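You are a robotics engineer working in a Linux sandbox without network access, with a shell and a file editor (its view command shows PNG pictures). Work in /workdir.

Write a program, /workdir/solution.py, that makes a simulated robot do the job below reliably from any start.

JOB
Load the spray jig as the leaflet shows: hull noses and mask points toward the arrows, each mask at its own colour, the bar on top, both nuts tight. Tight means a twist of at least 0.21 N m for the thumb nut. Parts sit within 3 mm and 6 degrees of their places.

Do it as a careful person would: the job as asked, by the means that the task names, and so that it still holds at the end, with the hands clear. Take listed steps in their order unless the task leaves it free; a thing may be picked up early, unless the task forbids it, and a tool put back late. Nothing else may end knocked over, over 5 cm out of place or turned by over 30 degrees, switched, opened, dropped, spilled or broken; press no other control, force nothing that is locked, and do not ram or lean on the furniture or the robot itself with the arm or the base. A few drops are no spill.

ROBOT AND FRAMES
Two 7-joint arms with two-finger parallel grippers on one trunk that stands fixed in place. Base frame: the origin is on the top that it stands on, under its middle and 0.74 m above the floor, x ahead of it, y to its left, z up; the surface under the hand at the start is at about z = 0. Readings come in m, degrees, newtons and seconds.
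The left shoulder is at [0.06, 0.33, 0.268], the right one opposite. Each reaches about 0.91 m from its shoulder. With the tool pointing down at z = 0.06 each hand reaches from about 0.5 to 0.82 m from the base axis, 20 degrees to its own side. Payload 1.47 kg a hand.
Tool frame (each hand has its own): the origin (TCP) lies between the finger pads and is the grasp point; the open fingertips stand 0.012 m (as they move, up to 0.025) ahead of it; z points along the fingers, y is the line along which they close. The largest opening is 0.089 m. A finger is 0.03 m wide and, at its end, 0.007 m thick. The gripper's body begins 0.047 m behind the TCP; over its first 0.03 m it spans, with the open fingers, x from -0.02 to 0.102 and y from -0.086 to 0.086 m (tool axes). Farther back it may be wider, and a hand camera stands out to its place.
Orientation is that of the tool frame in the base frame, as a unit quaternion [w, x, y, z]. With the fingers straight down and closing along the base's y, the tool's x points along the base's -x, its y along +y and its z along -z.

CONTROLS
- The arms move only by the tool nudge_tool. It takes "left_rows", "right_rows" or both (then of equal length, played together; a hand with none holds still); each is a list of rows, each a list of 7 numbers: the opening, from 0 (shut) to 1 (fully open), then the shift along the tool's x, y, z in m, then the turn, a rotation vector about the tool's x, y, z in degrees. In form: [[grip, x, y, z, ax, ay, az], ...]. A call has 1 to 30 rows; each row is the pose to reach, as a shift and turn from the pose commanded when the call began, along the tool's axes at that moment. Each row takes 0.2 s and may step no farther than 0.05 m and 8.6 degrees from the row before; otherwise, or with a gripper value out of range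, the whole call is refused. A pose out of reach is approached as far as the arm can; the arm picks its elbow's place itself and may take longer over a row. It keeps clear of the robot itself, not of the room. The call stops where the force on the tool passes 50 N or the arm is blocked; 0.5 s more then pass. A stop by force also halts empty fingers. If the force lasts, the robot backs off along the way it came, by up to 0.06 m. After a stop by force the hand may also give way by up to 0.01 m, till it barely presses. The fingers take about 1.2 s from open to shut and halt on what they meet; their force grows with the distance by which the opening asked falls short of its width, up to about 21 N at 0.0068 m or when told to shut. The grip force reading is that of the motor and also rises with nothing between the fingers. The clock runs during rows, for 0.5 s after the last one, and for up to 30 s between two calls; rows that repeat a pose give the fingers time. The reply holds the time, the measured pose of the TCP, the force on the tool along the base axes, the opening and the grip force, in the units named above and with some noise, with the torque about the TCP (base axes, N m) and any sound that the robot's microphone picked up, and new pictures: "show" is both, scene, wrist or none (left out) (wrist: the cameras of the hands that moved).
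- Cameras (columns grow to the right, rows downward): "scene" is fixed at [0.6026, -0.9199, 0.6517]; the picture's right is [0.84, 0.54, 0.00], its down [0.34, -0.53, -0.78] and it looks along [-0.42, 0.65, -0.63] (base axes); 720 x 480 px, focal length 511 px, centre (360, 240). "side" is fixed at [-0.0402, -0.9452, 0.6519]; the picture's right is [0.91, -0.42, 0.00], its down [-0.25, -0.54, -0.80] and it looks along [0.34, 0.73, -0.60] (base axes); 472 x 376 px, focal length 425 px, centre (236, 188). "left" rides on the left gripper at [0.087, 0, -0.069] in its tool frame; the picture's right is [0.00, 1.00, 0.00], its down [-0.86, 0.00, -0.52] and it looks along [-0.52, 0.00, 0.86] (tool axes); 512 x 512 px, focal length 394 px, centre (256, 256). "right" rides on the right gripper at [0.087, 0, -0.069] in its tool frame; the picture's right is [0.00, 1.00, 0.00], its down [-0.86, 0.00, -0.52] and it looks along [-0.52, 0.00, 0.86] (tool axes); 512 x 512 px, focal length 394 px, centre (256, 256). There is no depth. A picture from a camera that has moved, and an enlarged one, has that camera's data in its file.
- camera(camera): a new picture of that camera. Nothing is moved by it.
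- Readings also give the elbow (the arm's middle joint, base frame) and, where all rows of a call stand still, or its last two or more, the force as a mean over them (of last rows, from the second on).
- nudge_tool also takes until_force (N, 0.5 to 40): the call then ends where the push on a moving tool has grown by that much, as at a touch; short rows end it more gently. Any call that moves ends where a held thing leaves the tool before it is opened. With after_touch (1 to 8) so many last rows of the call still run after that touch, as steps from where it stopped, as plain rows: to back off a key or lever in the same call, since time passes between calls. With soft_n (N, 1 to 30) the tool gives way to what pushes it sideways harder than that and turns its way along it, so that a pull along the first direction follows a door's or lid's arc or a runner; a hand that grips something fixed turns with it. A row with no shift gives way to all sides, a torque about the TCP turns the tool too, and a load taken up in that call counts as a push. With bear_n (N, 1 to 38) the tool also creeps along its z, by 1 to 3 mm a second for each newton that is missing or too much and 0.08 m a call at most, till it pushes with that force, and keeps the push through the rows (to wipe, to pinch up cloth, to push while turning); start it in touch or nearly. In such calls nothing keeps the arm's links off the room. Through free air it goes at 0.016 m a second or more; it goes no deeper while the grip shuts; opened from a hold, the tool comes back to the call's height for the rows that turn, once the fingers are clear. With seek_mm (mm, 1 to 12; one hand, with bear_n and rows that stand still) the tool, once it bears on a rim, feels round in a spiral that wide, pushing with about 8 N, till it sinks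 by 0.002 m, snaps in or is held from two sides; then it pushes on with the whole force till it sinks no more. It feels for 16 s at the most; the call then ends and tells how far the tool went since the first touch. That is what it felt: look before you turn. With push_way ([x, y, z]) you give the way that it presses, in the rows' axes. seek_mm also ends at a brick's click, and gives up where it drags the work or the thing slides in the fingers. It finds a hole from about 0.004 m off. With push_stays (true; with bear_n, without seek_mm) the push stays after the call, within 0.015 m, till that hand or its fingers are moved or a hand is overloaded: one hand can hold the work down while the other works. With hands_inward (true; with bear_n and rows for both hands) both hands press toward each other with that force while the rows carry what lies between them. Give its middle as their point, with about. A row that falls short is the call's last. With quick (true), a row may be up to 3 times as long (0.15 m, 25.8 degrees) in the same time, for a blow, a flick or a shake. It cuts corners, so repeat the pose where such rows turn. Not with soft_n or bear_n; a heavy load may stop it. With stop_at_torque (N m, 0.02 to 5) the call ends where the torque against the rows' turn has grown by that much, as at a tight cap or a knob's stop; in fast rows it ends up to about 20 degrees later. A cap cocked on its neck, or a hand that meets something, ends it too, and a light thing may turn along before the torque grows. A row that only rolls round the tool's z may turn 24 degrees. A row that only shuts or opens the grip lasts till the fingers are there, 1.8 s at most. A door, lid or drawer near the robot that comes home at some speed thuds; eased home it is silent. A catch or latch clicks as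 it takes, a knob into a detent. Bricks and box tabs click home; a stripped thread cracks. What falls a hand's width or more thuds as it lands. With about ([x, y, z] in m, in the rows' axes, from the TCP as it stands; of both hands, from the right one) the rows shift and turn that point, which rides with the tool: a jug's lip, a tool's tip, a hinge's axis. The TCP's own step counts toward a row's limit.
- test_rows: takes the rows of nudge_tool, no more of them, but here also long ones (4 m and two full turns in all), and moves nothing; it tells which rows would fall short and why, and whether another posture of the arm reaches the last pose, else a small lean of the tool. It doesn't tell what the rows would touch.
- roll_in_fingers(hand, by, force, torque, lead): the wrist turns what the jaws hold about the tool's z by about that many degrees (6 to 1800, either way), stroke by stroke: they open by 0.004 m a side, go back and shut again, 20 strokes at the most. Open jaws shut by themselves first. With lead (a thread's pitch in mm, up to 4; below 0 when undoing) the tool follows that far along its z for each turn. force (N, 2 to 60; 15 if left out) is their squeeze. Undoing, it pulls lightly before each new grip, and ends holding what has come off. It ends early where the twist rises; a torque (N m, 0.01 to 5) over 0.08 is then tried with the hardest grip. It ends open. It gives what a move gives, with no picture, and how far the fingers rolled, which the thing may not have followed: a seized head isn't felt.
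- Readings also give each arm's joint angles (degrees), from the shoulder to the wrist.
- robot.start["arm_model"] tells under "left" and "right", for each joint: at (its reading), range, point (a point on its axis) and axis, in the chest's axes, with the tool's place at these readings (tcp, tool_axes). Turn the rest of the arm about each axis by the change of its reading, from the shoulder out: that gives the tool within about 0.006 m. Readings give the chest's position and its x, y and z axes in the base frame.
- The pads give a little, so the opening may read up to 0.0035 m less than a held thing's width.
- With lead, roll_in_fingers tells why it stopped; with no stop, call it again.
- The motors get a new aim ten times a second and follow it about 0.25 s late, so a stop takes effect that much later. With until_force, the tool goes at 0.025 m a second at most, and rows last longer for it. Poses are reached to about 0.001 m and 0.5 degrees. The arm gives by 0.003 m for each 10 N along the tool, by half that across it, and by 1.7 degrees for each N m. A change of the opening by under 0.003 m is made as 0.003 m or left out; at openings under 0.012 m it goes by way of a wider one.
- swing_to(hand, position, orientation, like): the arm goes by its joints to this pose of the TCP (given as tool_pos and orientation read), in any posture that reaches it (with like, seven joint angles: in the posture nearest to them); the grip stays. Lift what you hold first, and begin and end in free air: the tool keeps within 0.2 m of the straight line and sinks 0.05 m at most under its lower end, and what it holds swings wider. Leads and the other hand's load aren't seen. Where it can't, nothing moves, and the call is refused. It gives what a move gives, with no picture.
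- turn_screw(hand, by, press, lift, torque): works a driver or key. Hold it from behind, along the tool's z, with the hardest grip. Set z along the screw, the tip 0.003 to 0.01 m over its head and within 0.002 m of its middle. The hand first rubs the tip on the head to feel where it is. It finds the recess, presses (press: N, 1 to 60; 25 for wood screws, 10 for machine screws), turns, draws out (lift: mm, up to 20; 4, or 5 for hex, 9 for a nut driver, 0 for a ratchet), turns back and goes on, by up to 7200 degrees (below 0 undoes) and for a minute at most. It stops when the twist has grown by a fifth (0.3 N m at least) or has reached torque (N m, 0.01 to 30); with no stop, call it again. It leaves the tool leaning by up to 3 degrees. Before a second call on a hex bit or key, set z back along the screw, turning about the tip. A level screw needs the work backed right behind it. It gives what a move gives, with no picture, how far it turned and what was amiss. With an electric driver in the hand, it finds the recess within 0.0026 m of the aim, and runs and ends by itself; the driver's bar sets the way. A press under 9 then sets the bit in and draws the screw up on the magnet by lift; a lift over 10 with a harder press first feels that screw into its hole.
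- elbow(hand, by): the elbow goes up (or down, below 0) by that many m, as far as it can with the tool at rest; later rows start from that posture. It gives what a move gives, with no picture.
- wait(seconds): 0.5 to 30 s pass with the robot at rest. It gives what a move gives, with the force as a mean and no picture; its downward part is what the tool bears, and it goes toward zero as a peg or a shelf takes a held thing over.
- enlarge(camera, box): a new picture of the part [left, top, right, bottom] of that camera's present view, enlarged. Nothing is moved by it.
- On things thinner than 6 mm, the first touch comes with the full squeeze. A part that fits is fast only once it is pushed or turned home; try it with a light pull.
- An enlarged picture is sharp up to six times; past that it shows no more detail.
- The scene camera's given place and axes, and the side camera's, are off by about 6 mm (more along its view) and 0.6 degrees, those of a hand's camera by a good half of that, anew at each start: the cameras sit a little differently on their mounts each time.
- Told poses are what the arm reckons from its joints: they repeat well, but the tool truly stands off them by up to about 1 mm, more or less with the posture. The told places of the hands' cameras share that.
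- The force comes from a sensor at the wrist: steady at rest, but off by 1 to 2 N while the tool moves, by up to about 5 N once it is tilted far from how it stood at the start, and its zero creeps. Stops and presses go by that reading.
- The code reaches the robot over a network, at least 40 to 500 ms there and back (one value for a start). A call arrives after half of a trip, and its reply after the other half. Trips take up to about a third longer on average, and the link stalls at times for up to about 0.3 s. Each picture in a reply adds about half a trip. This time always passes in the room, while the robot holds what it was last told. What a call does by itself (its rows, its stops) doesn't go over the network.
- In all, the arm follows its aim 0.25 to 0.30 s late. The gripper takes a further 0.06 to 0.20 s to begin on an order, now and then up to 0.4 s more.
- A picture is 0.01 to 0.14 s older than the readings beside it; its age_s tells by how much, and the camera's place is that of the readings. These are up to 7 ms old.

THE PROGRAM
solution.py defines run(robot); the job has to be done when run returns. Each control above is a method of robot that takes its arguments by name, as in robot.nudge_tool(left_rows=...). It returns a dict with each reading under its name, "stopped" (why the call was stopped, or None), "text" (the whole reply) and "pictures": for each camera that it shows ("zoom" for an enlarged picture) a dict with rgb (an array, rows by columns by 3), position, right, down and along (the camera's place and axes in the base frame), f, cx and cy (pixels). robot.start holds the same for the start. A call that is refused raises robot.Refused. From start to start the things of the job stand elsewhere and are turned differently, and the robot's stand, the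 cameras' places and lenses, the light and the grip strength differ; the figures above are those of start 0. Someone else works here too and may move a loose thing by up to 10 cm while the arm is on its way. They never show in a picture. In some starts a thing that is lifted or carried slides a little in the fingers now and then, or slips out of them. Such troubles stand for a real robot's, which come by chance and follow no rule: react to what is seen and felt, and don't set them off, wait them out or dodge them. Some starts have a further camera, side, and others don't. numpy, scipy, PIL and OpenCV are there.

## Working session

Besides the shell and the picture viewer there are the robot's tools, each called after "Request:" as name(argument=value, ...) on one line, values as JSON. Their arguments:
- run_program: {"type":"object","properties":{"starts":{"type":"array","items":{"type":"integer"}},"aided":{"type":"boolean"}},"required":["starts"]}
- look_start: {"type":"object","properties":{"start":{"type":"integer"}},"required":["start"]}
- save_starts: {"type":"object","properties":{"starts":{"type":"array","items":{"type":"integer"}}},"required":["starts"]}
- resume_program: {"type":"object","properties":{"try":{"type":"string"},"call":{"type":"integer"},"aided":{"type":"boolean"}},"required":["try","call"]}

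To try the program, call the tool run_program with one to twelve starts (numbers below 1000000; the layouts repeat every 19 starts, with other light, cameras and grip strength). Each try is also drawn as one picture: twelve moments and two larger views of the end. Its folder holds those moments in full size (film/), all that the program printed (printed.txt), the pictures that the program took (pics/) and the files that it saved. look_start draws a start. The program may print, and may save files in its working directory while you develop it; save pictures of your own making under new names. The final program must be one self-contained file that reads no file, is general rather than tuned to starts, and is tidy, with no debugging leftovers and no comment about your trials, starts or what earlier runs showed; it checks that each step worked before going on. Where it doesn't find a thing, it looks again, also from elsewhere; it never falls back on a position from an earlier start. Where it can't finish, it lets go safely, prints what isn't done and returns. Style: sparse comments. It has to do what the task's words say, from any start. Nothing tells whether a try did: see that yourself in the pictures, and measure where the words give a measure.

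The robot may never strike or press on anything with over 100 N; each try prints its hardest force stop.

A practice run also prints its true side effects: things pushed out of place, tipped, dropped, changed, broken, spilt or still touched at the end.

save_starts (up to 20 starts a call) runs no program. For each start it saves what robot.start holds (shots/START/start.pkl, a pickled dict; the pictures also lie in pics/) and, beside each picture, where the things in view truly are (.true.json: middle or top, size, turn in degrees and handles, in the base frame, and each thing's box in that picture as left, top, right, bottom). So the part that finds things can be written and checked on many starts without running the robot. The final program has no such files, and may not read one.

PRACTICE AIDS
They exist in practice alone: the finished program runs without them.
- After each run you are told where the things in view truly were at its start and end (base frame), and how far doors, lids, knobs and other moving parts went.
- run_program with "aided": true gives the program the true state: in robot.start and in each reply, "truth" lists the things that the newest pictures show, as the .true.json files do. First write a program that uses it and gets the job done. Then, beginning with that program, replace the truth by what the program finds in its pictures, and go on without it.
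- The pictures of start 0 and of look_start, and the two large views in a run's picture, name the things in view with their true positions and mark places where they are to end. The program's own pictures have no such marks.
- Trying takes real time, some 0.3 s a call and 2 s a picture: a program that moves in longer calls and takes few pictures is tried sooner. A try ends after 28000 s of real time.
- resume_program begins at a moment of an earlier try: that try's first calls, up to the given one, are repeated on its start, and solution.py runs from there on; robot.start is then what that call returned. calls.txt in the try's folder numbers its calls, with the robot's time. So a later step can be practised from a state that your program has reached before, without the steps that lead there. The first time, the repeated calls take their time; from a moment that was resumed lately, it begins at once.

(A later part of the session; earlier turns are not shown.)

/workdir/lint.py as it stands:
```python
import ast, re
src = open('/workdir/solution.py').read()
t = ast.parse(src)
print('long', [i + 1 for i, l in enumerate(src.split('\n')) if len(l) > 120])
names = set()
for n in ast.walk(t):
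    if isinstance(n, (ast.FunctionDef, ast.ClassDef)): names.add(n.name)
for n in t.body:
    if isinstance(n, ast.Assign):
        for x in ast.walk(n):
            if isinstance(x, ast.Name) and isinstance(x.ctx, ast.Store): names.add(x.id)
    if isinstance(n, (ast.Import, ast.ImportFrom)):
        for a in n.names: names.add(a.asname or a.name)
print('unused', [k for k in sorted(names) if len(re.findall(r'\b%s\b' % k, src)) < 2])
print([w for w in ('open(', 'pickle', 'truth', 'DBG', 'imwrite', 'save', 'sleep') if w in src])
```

View /workdir/runs/082_start247/film.png

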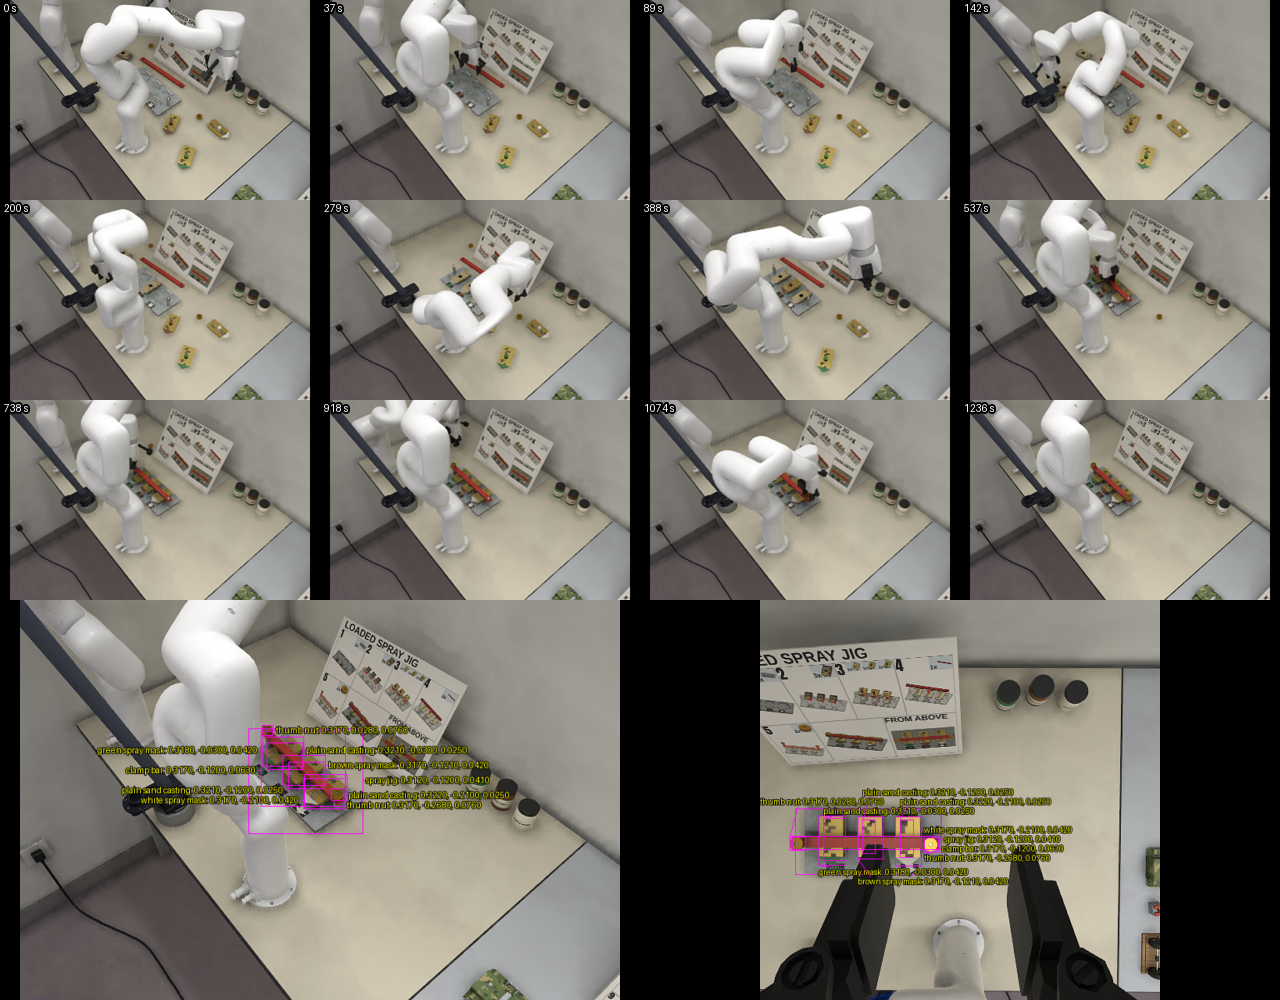

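Request:
run_program(starts=[248,249,250,251,252,253,254,255,256,257,258,259])

```text
start 248: the program ran to its end; ended at 999 s after 402 calls; force stops 0; side effects: none; picture: runs/083_start248/film.png
truly, at the start (base frame, m): spray jig middle [0.312, 0.08, 0.041], turned -90.0 degrees; plain sand casting middle [0.514, 0.414, 0.011], turned 90.0 degrees; green spray mask middle [0.242, -0.318, 0.015], turned -30.0 degrees; plain sand casting middle [0.241, 0.362, 0.011], turned -49.0 degrees; brown spray mask middle [0.257, -0.179, 0.015], turned 2.0 degrees; plain sand casting middle [0.423, 0.557, 0.011], turned 86.0 degrees; white spray mask middle [0.352, -0.253, 0.015], turned 12.0 degrees; clamp bar middle [0.446, 0.08, 0.006], turned -92.0 degrees; thumb nut middle [0.379, 0.348, 0.008], turned -71.0 degrees; thumb nut middle [0.373, -0.143, 0.008], turned 57.0 degrees; spray jig leaflet middle [0.615, 0.08, 0.133], turned -90.0 degrees; green paint jar middle [0.656, -0.24, 0.036], turned -102.0 degrees; brown paint jar middle [0.668, -0.315, 0.036], turned -88.0 degrees; white paint jar middle [0.656, -0.39, 0.036], turned -74.0 degrees
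truly, at the end (base frame, m): spray jig middle [0.312, 0.08, 0.041], turned -90.0 degrees; plain sand casting middle [0.321, -0.01, 0.025], turned -90.0 degrees; green spray mask middle [0.317, 0.17, 0.042], turned -90.0 degrees; plain sand casting middle [0.321, 0.08, 0.025], turned -90.0 degrees; brown spray mask middle [0.317, 0.08, 0.042], turned -90.0 degrees; plain sand casting middle [0.321, 0.17, 0.025], turned -90.0 degrees; white spray mask middle [0.317, -0.01, 0.042], turned -90.0 degrees; clamp bar middle [0.317, 0.08, 0.063], turned -90.0 degrees; thumb nut middle [0.317, 0.228, 0.076], turned -87.0 degrees; thumb nut middle [0.317, -0.068, 0.076], turned 44.0 degrees
load: stopped in row 5 (left hand): the held thing left the tool; the commanded pose is now the measured one
The jig is loaded and both nuts are tight.

start 249: the program ran to its end; ended at 1195 s after 537 calls; force stops 0; side effects: none; picture: runs/083_start249/film.png
truly, at the start (base frame, m): spray jig middle [0.215, 0.16, 0.041], turned -86.0 degrees; plain sand casting middle [0.38, 0.245, 0.011], turned -175.0 degrees; green spray mask middle [0.204, -0.342, 0.015], turned 115.0 degrees; plain sand casting middle [0.377, 0.547, 0.011], turned 98.0 degrees; brown spray mask middle [0.289, -0.081, 0.015], turned -90.0 degrees; plain sand casting middle [0.249, 0.577, 0.011], turned -123.0 degrees; white spray mask middle [0.338, -0.202, 0.015], turned 86.0 degrees; clamp bar middle [0.441, 0.18, 0.006], turned -90.0 degrees; thumb nut middle [0.436, 0.392, 0.008], turned -85.0 degrees; thumb nut middle [0.504, -0.125, 0.008], turned 126.0 degrees; spray jig leaflet middle [0.588, 0.191, 0.133], turned -93.0 degrees; green paint jar middle [0.656, -0.14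, 0.036], turned -102.0 degrees; brown paint jar middle [0.668, -0.215, 0.036], turned -88.0 degrees; white paint jar middle [0.656, -0.29, 0.036], turned -74.0 degrees
truly, at the end (base frame, m): spray jig middle [0.215, 0.16, 0.041], turned -86.0 degrees; plain sand casting middle [0.218, 0.251, 0.025], turned -86.0 degrees; green spray mask middle [0.215, 0.251, 0.042], turned -86.0 degrees; plain sand casting middle [0.231, 0.072, 0.025], turned -86.0 degrees; brown spray mask middle [0.221, 0.161, 0.042], turned -86.0 degrees; plain sand casting middle [0.224, 0.161, 0.025], turned -86.0 degrees; white spray mask middle [0.227, 0.071, 0.042], turned -86.0 degrees; clamp bar middle [0.22, 0.161, 0.063], turned -86.0 degrees; thumb nut middle [0.23, 0.013, 0.076], turned 179.0 degrees; thumb nut middle [0.209, 0.308, 0.076], turned -143.0 degrees
the hull stopped 7 mm above its place
load: the green mask had to be put down on the way
load: stopped in row 4 (right hand): the held thing left the tool; the commanded pose is now the measured one
load: stopped in row 6 (right hand): the held thing left the tool; the commanded pose is now the measured one
load: stopped (right hand): the held thing left the tool; the commanded pose is now the measured one
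load: stopped (right hand): the held thing left the tool; the commanded pose is now the measured one
fasten: stopped in row 5 (right hand): the held thing left the tool; the commanded pose is now the measured one
The jig is loaded and both nuts are tight.

start 250: the program ran to its end; ended at 1037 s after 405 calls; force stops 0; side effects: none; picture: runs/083_start250/film.png
truly, at the start (base frame, m): spray jig middle [0.262, 0.13, 0.041], turned -90.0 degrees; plain sand casting middle [0.261, 0.406, 0.011], turned -145.0 degrees; green spray mask middle [0.406, -0.323, 0.015], turned 51.0 degrees; plain sand casting middle [0.112, 0.479, 0.011], turned 28.0 degrees; brown spray mask middle [0.196, -0.111, 0.015], turned -82.0 degrees; plain sand casting middle [0.396, 0.508, 0.011], turned -14.0 degrees; white spray mask middle [0.307, -0.2, 0.015], turned 91.0 degrees; clamp bar middle [0.391, 0.13, 0.006], turned -90.0 degrees; thumb nut middle [0.385, 0.417, 0.008], turned 173.0 degrees; thumb nut middle [0.413, -0.083, 0.008], turned -18.0 degrees; spray jig leaflet middle [0.524, 0.189, 0.133], turned -88.0 degrees; green paint jar middle [0.606, -0.19, 0.036], turned -102.0 degrees; brown paint jar middle [0.618, -0.265, 0.036], turned -88.0 degrees; white paint jar middle [0.606, -0.34, 0.036], turned -74.0 degrees
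truly, at the end (base frame, m): spray jig middle [0.262, 0.13, 0.041], turned -90.0 degrees; plain sand casting middle [0.272, 0.13, 0.025], turned -90.0 degrees; green spray mask middle [0.268, 0.221, 0.042], turned -90.0 degrees; plain sand casting middle [0.272, 0.22, 0.025], turned -90.0 degrees; brown spray mask middle [0.268, 0.13, 0.042], turned -90.0 degrees; plain sand casting middle [0.271, 0.04, 0.025], turned -90.0 degrees; white spray mask middle [0.268, 0.04, 0.042], turned -90.0 degrees; clamp bar middle [0.267, 0.13, 0.063], turned -90.0 degrees; thumb nut middle [0.267, -0.018, 0.076], turned 67.0 degrees; thumb nut middle [0.267, 0.278, 0.076], turned -30.0 degrees
load: the bar isn't where it was
The jig is loaded and both nuts are tight.

start 251: the program ran to its end; ended at 944 s after 396 calls; force stops 0; side effects: none; picture: runs/083_start251/film.png
truly, at the start (base frame, m): spray jig middle [0.312, 0.18, 0.041], turned -90.0 degrees; plain sand casting middle [0.302, 0.429, 0.011], turned -79.0 degrees; green spray mask middle [0.176, -0.251, 0.015], turned 41.0 degrees; plain sand casting middle [0.306, 0.515, 0.011], turned -103.0 degrees; brown spray mask middle [0.192, -0.056, 0.015], turned -82.0 degrees; plain sand casting middle [0.261, 0.667, 0.011], turned 10.0 degrees; white spray mask middle [0.331, -0.154, 0.015], turned 92.0 degrees; clamp bar middle [0.44, 0.129, 0.006], turned -92.0 degrees; thumb nut middle [0.447, 0.397, 0.008], turned -105.0 degrees; thumb nut middle [0.29, -0.051, 0.008], turned -164.0 degrees; spray jig leaflet middle [0.594, 0.166, 0.133], turned -88.0 degrees; green paint jar middle [0.656, -0.14, 0.036], turned -102.0 degrees; brown paint jar middle [0.668, -0.215, 0.036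], turned -88.0 degrees
truly, at the end (base frame, m): spray jig middle [0.311, 0.18, 0.041], turned -90.0 degrees; plain sand casting middle [0.321, 0.18, 0.025], turned -90.0 degrees; green spray mask middle [0.316, 0.269, 0.042], turned -90.0 degrees; plain sand casting middle [0.32, 0.27, 0.025], turned -90.0 degrees; brown spray mask middle [0.317, 0.18, 0.042], turned -90.0 degrees; plain sand casting middle [0.321, 0.09, 0.025], turned -90.0 degrees; white spray mask middle [0.317, 0.09, 0.042], turned -90.0 degrees; clamp bar middle [0.317, 0.18, 0.063], turned -90.0 degrees; thumb nut middle [0.316, 0.328, 0.076], turned -119.0 degrees; thumb nut middle [0.317, 0.032, 0.076], turned -179.0 degrees
The jig is loaded and both nuts are tight.

start 252: the program ran to its end; ended at 979 s after 376 calls; force stops 0; side effects: none; picture: runs/083_start252/film.png
truly, at the start (base frame, m): spray jig middle [0.312, -0.12, 0.041], turned -90.0 degrees; plain sand casting middle [0.116, 0.043, 0.011], turned -76.0 degrees; green spray mask middle [0.145, -0.546, 0.015], turned -64.0 degrees; plain sand casting middle [0.278, 0.237, 0.011], turned -61.0 degrees; brown spray mask middle [0.294, -0.357, 0.015], turned -86.0 degrees; plain sand casting middle [0.422, 0.313, 0.011], turned 167.0 degrees; white spray mask middle [0.296, -0.482, 0.015], turned 128.0 degrees; clamp bar middle [0.452, -0.16, 0.006], turned -91.0 degrees; thumb nut middle [0.489, 0.135, 0.008], turned -150.0 degrees; thumb nut middle [0.45, -0.395, 0.008], turned -24.0 degrees; spray jig leaflet middle [0.6, -0.144, 0.133], turned -95.0 degrees; white paint jar middle [0.656, -0.59, 0.036], turned -74.0 degrees; green paint jar middle [0.656, -0.44, 0.036], turned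 -102.0 degrees; brown paint jar middle [0.668, -0.515, 0.036], turned -88.0 degrees
truly, at the end (base frame, m): spray jig middle [0.312, -0.12, 0.041], turned -90.0 degrees; plain sand casting middle [0.321, -0.03, 0.025], turned -90.0 degrees; green spray mask middle [0.317, -0.03, 0.042], turned -90.0 degrees; plain sand casting middle [0.321, -0.12, 0.025], turned -90.0 degrees; brown spray mask middle [0.317, -0.12, 0.042], turned -90.0 degrees; plain sand casting middle [0.321, -0.209, 0.025], turned -90.0 degrees; white spray mask middle [0.317, -0.209, 0.042], turned -90.0 degrees; clamp bar middle [0.317, -0.12, 0.063], turned -90.0 degrees; thumb nut middle [0.317, 0.028, 0.076], turned -164.0 degrees; thumb nut middle [0.317, -0.268, 0.076], turned -39.0 degrees
load: the brown mask has been moved
The jig is loaded and both nuts are tight.

start 253: the program ran to its end; ended at 921 s after 387 calls; force stops 0; side effects: none; picture: runs/083_start253/film.png
truly, at the start (base frame, m): spray jig middle [0.312, 0.18, 0.041], turned -90.0 degrees; plain sand casting middle [0.174, 0.469, 0.011], turned 87.0 degrees; green spray mask middle [0.38, -0.284, 0.015], turned 174.0 degrees; plain sand casting middle [0.402, 0.544, 0.011], turned -142.0 degrees; brown spray mask middle [0.177, -0.068, 0.015], turned -140.0 degrees; plain sand casting middle [0.574, 0.436, 0.011], turned 124.0 degrees; white spray mask middle [0.326, -0.152, 0.015], turned 116.0 degrees; clamp bar middle [0.446, 0.148, 0.006], turned -95.0 degrees; thumb nut middle [0.392, 0.437, 0.008], turned 179.0 degrees; thumb nut middle [0.362, -0.056, 0.008], turned -22.0 degrees; spray jig leaflet middle [0.616, 0.142, 0.133], turned -89.0 degrees; green paint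 jar middle [0.656, -0.14, 0.036], turned -102.0 degrees; brown paint jar middle [0.668, -0.215, 0.036], turned -88.0 degrees; white paint jar middle [0.656, -0.29, 0.036], turned -74.0 degrees
truly, at the end (base frame, m): spray jig middle [0.312, 0.18, 0.041], turned -90.0 degrees; plain sand casting middle [0.321, 0.18, 0.025], turned -90.0 degrees; green spray mask middle [0.317, 0.271, 0.042], turned -90.0 degrees; plain sand casting middle [0.321, 0.09, 0.025], turned -89.0 degrees; brown spray mask middle [0.317, 0.18, 0.042], turned -90.0 degrees; plain sand casting middle [0.321, 0.271, 0.025], turned -90.0 degrees; white spray mask middle [0.318, 0.09, 0.042], turned -90.0 degrees; clamp bar middle [0.317, 0.179, 0.063], turned -90.0 degrees; thumb nut middle [0.317, 0.032, 0.076], turned 74.0 degrees; thumb nut middle [0.316, 0.328, 0.076], turned 54.0 degrees
The jig is loaded and both nuts are tight.

start 254: the program ran to its end; ended at 1114 s after 468 calls; force stops 0; side effects: none; picture: runs/083_start254/film.png
truly, at the start (base frame, m): spray jig middle [0.312, 0.18, 0.041], turned -90.0 degrees; plain sand casting middle [0.294, 0.403, 0.011], turned -100.0 degrees; green spray mask middle [0.168, -0.206, 0.015], turned -59.0 degrees; plain sand casting middle [0.234, 0.516, 0.011], turned -153.0 degrees; brown spray mask middle [0.354, -0.053, 0.015], turned -99.0 degrees; plain sand casting middle [0.28, 0.644, 0.011], turned 71.0 degrees; white spray mask middle [0.178, -0.071, 0.015], turned 122.0 degrees; clamp bar middle [0.426, 0.173, 0.006], turned -90.0 degrees; thumb nut middle [0.402, 0.438, 0.008], turned 27.0 degrees; thumb nut middle [0.502, -0.104, 0.008], turned -64.0 degrees; spray jig leaflet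 middle [0.581, 0.197, 0.133], turned -95.0 degrees; green paint jar middle [0.656, -0.14, 0.036], turned -102.0 degrees; brown paint jar middle [0.668, -0.215, 0.036], turned -88.0 degrees; white paint jar middle [0.656, -0.29, 0.036], turned -74.0 degrees
truly, at the end (base frame, m): spray jig middle [0.312, 0.18, 0.041], turned -90.0 degrees; plain sand casting middle [0.32, 0.18, 0.025], turned -90.0 degrees; green spray mask middle [0.317, 0.27, 0.042], turned -90.0 degrees; plain sand casting middle [0.321, 0.27, 0.025], turned -90.0 degrees; brown spray mask middle [0.316, 0.181, 0.042], turned -90.0 degrees; plain sand casting middle [0.321, 0.09, 0.025], turned -90.0 degrees; white spray mask middle [0.317, 0.09, 0.042], turned -91.0 degrees; clamp bar middle [0.318, 0.179, 0.063], turned -90.0 degrees; thumb nut middle [0.317, 0.328, 0.076], turned -142.0 degrees; thumb nut middle [0.317, 0.032, 0.076], turned -89.0 degrees
fasten: stopped (left hand): the held thing left the tool; the commanded pose is now the measured one
fasten: stopped (right hand): the held thing left the tool; the commanded pose is now the measured one
The jig is loaded and both nuts are tight.

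start 255: the program ran to its end; ended at 896 s after 409 calls; force stops 0; side effects: none; picture: runs/083_start255/film.png
truly, at the start (base frame, m): spray jig middle [0.262, 0.03, 0.041], turned -90.0 degrees; plain sand casting middle [0.427, 0.451, 0.011], turned 103.0 degrees; green spray mask middle [0.275, -0.38, 0.015], turned -82.0 degrees; plain sand casting middle [0.281, 0.28, 0.011], turned -92.0 degrees; brown spray mask middle [0.281, -0.192, 0.015], turned -78.0 degrees; plain sand casting middle [0.22, 0.528, 0.011], turned 114.0 degrees; white spray mask middle [0.266, -0.288, 0.015], turned 89.0 degrees; clamp bar middle [0.378, 0.06, 0.006], turned -88.0 degrees; thumb nut middle [0.383, 0.261, 0.008], turned -106.0 degrees; thumb nut middle [0.398, -0.161, 0.008], turned 12.0 degrees; brown paint jar middle [0.618, -0.365, 0.036], turned -88.0 degrees; green paint jar middle [0.606, -0.29, 0.036], turned -102.0 degrees; white paint jar middle [0.606, -0.44, 0.036], turned -74.0 degrees; spray jig leaflet middle [0.565, 0.03, 0.133], turned -90.0 degrees
truly, at the end (base frame, m): spray jig middle [0.262, 0.03, 0.041], turned -90.0 degrees; plain sand casting middle [0.271, -0.06, 0.025], turned -90.0 degrees; green spray mask middle [0.267, 0.121, 0.042], turned -90.0 degrees; plain sand casting middle [0.271, 0.03, 0.025], turned -90.0 degrees; brown spray mask middle [0.268, 0.03, 0.042], turned -90.0 degrees; plain sand casting middle [0.272, 0.12, 0.025], turned -90.0 degrees; white spray mask middle [0.267, -0.06, 0.042], turned -90.0 degrees; clamp bar middle [0.267, 0.03, 0.063], turned -90.0 degrees; thumb nut middle [0.267, 0.178, 0.076], turned -120.0 degrees; thumb nut middle [0.267, -0.118, 0.076], turned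 0.0 degrees
the hull stopped 5 mm above its place
The jig is loaded and both nuts are tight.

start 256: the program ran to its end; ended at 1028 s after 434 calls; force stops 0; side effects: none; picture: runs/083_start256/film.png
truly, at the start (base frame, m): spray jig middle [0.212, -0.02, 0.041], turned -90.0 degrees; plain sand casting middle [0.06, 0.168, 0.011], turned -71.0 degrees; green spray mask middle [0.151, -0.488, 0.015], turned -169.0 degrees; plain sand casting middle [0.188, 0.277, 0.011], turned -11.0 degrees; brown spray mask middle [0.18, -0.237, 0.015], turned -87.0 degrees; plain sand casting middle [0.215, 0.472, 0.011], turned -18.0 degrees; white spray mask middle [0.22, -0.375, 0.015], turned -89.0 degrees; clamp bar middle [0.333, -0.037, 0.006], turned -92.0 degrees; thumb nut middle [0.406, 0.294, 0.008], turned 173.0 degrees; thumb nut middle [0.278, -0.306, 0.008], turned -120.0 degrees; spray jig leaflet middle [0.478, 0.02, 0.133], turned -89.0 degrees; white paint jar middle [0.556, -0.49, 0.036], turned -74.0 degrees; brown paint jar middle [0.568, -0.415, 0.036], turned -88.0 degrees; green paint jar middle [0.556, -0.34, 0.036], turned -102.0 degrees
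truly, at the end (base frame, m): spray jig middle [0.212, -0.02, 0.041], turned -90.0 degrees; plain sand casting middle [0.221, -0.02, 0.025], turned -90.0 degrees; green spray mask middle [0.217, 0.071, 0.042], turned -90.0 degrees; plain sand casting middle [0.221, 0.071, 0.025], turned -90.0 degrees; brown spray mask middle [0.217, -0.02, 0.042], turned -90.0 degrees; plain sand casting middle [0.221, -0.109, 0.025], turned -90.0 degrees; white spray mask middle [0.218, -0.109, 0.042], turned -90.0 degrees; clamp bar middle [0.218, -0.02, 0.063], turned -90.0 degrees; thumb nut middle [0.217, 0.128, 0.076], turned 157.0 degrees; thumb nut middle [0.217, -0.168, 0.076], turned -136.0 degrees
load: the fingers didn't get down to the hull
The jig is loaded and both nuts are tight.

start 257: the program ran to its end; ended at 1046 s after 385 calls; force stops 0; side effects: none; picture: runs/083_start257/film.png
truly, at the start (base frame, m): spray jig middle [0.312, 0.03, 0.041], turned -90.0 degrees; plain sand casting middle [0.352, 0.24, 0.011], turned 95.0 degrees; green spray mask middle [0.456, -0.343, 0.015], turned 129.0 degrees; plain sand casting middle [0.316, 0.338, 0.011], turned -139.0 degrees; brown spray mask middle [0.25, -0.197, 0.015], turned -102.0 degrees; plain sand casting middle [0.529, 0.376, 0.011], turned 111.0 degrees; white spray mask middle [0.299, -0.323, 0.015], turned 112.0 degrees; clamp bar middle [0.433, -0.033, 0.006], turned -94.0 degrees; thumb nut middle [0.466, 0.203, 0.008], turned 53.0 degrees; thumb nut middle [0.508, -0.229, 0.008], turned 105.0 degrees; spray jig leaflet middle [0.615, 0.03, 0.133], turned -90.0 degrees; white paint jar middle [0.656, -0.44, 0.036], turned -74.0 degrees; brown paint jar middle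 [0.668, -0.365, 0.036], turned -88.0 degrees; green paint jar middle [0.656, -0.29, 0.036], turned -102.0 degrees
truly, at the end (base frame, m): spray jig middle [0.312, 0.03, 0.041], turned -90.0 degrees; plain sand casting middle [0.322, 0.12, 0.025], turned -90.0 degrees; green spray mask middle [0.317, 0.12, 0.042], turned -90.0 degrees; plain sand casting middle [0.322, 0.03, 0.025], turned -90.0 degrees; brown spray mask middle [0.318, 0.03, 0.042], turned -90.0 degrees; plain sand casting middle [0.322, -0.06, 0.025], turned -90.0 degrees; white spray mask middle [0.317, -0.06, 0.042], turned -90.0 degrees; clamp bar middle [0.317, 0.031, 0.063], turned -90.0 degrees; thumb nut middle [0.317, 0.178, 0.076], turned 35.0 degrees; thumb nut middle [0.317, -0.118, 0.076], turned 90.0 degrees
The jig is loaded and both nuts are tight.

start 258: the program ran to its end; ended at 1049 s after 402 calls; force stops 0; side effects: none; picture: runs/083_start258/film.png
truly, at the start (base frame, m): spray jig middle [0.284, 0.174, 0.041], turned -94.0 degrees; plain sand casting middle [0.46, 0.542, 0.011], turned -121.0 degrees; green spray mask middle [0.309, -0.285, 0.015], turned -132.0 degrees; plain sand casting middle [0.312, 0.435, 0.011], turned -121.0 degrees; brown spray mask middle [0.286, -0.056, 0.015], turned -80.0 degrees; plain sand casting middle [0.172, 0.441, 0.011], turned -53.0 degrees; white spray mask middle [0.352, -0.156, 0.015], turned 71.0 degrees; clamp bar middle [0.487, 0.159, 0.006], turned -90.0 degrees; thumb nut middle [0.435, 0.441, 0.008], turned -55.0 degrees; thumb nut middle [0.424, -0.031, 0.008], turned -123.0 degrees; spray jig leaflet middle [0.622, 0.187, 0.133], turned -90.0 degrees; green paint jar middle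 [0.656, -0.14, 0.036], turned -102.0 degrees; brown paint jar middle [0.668, -0.215, 0.036], turned -88.0 degrees; white paint jar middle [0.656, -0.29, 0.036], turned -74.0 degrees
truly, at the end (base frame, m): spray jig middle [0.283, 0.174, 0.041], turned -94.0 degrees; plain sand casting middle [0.287, 0.083, 0.025], turned -93.0 degrees; green spray mask middle [0.294, 0.264, 0.042], turned -94.0 degrees; plain sand casting middle [0.292, 0.173, 0.025], turned -94.0 degrees; brown spray mask middle [0.288, 0.174, 0.042], turned -94.0 degrees; plain sand casting middle [0.298, 0.263, 0.025], turned -94.0 degrees; white spray mask middle [0.283, 0.083, 0.042], turned -93.0 degrees; clamp bar middle [0.289, 0.174, 0.063], turned -94.0 degrees; thumb nut middle [0.279, 0.026, 0.076], turned -164.0 degrees; thumb nut middle [0.298, 0.321, 0.076], turned -143.0 degrees
load: the white mask has been moved
The jig is loaded and both nuts are tight.

start 259: the program ran to its end; ended at 1054 s after 455 calls; force stops 0; side effects: none; picture: runs/083_start259/film.png
truly, at the start (base frame, m): spray jig middle [0.312, 0.18, 0.041], turned -90.0 degrees; plain sand casting middle [0.219, 0.428, 0.011], turned -11.0 degrees; green spray mask middle [0.459, -0.307, 0.015], turned 130.0 degrees; plain sand casting middle [0.483, 0.531, 0.011], turned -51.0 degrees; brown spray mask middle [0.255, -0.051, 0.015], turned 87.0 degrees; plain sand casting middle [0.336, 0.555, 0.011], turned -90.0 degrees; white spray mask middle [0.365, -0.169, 0.015], turned 91.0 degrees; clamp bar middle [0.441, 0.18, 0.006], turned -90.0 degrees; thumb nut middle [0.337, 0.441, 0.008], turned -161.0 degrees; thumb nut middle [0.575, -0.059, 0.008], turned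 -115.0 degrees; spray jig leaflet middle [0.591, 0.211, 0.133], turned -83.0 degrees; green paint jar middle [0.656, -0.14, 0.036], turned -102.0 degrees
truly, at the end (base frame, m): spray jig middle [0.312, 0.18, 0.041], turned -90.0 degrees; plain sand casting middle [0.321, 0.27, 0.025], turned -90.0 degrees; green spray mask middle [0.317, 0.271, 0.042], turned -90.0 degrees; plain sand casting middle [0.321, 0.09, 0.025], turned -90.0 degrees; brown spray mask middle [0.317, 0.179, 0.042], turned -90.0 degrees; plain sand casting middle [0.321, 0.18, 0.025], turned -90.0 degrees; white spray mask middle [0.317, 0.091, 0.042], turned -90.0 degrees; clamp bar middle [0.317, 0.18, 0.063], turned -90.0 degrees; thumb nut middle [0.317, 0.328, 0.076], turned -175.0 degrees; thumb nut middle [0.317, 0.032, 0.076], turned -131.0 degrees
load: stopped in row 5 (left hand): the held thing left the tool; the commanded pose is now the measured one
load: stopped in row 5 (left hand): the held thing left the tool; the commanded pose is now the measured one
load: stopped (right hand): the held thing left the tool; the commanded pose is now the measured one
The jig is loaded and both nuts are tight.
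```

```bash
cd /workdir; cmp solution.py final_v4.py && cmp solution.py runs/083_start259/solution.py && echo "solution.py is the tested file"; python3 lint.py; grep -c "left the tool" runs/08[23]_start*/printed.txt | grep -v ":0"; cat runs/08[23]_start*/printed.txt | grep -c "left the tool"; cat runs/08[23]_start*/printed.txt | grep -v "left the tool" | sort | uniq -c | sort -rn
```

```text
solution.py is the tested file
long []
unused []
[]
runs/082_start238/printed.txt:1
runs/082_start239/printed.txt:2
runs/082_start243/printed.txt:1
runs/082_start244/printed.txt:2
runs/082_start246/printed.txt:2
runs/082_start247/printed.txt:4
runs/083_start248/printed.txt:1
runs/083_start249/printed.txt:5
runs/083_start254/printed.txt:2
runs/083_start259/printed.txt:3
23
     24 The jig is loaded and both nuts are tight.
      4 fasten: the upturned nut lies otherwise than planned for
      3 load: the white mask has been moved
      2 load: the hull lies otherwise than planned for
      2 load: the fingers didn't get down to the hull
      2 fasten: the nut had to be turned over
      1 the hull stopped 7 mm above its place
      1 the hull stopped 5 mm above its place
      1 load: the hull has shifted in the fingers
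      1 load: the hull has been moved
      1 load: the green mask has been moved
      1 load: the green mask had to be put down on the way
      1 load: the brown mask has been moved
      1 load: the bar isn't where it was
      1 load: no way to carry the hull
      1 fasten: the nut lies otherwise than planned for
      1 fasten: the grip on the nut is wrong
```

View /workdir/runs/083_start249/film.png

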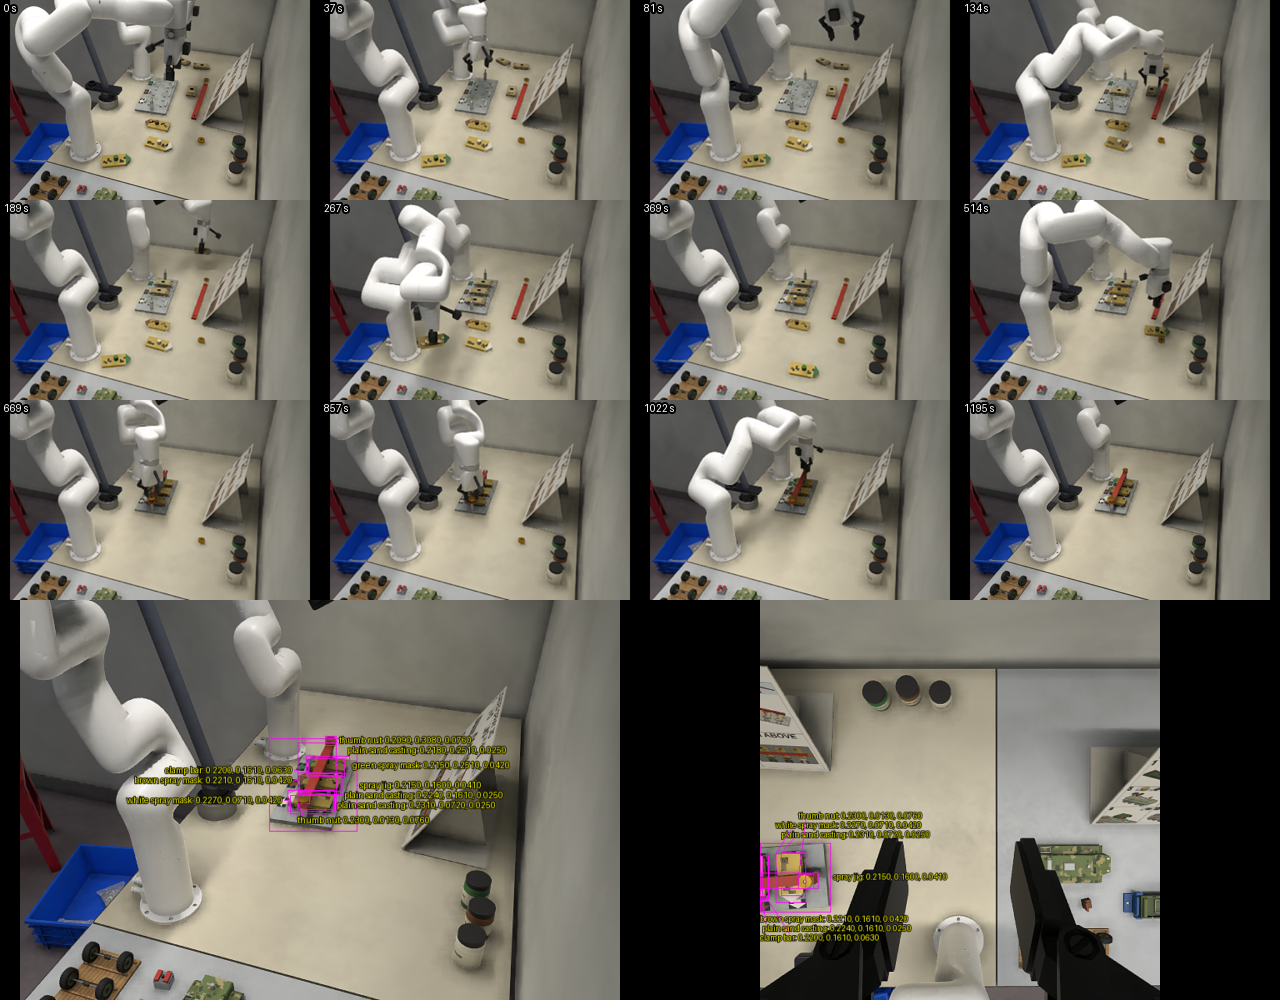

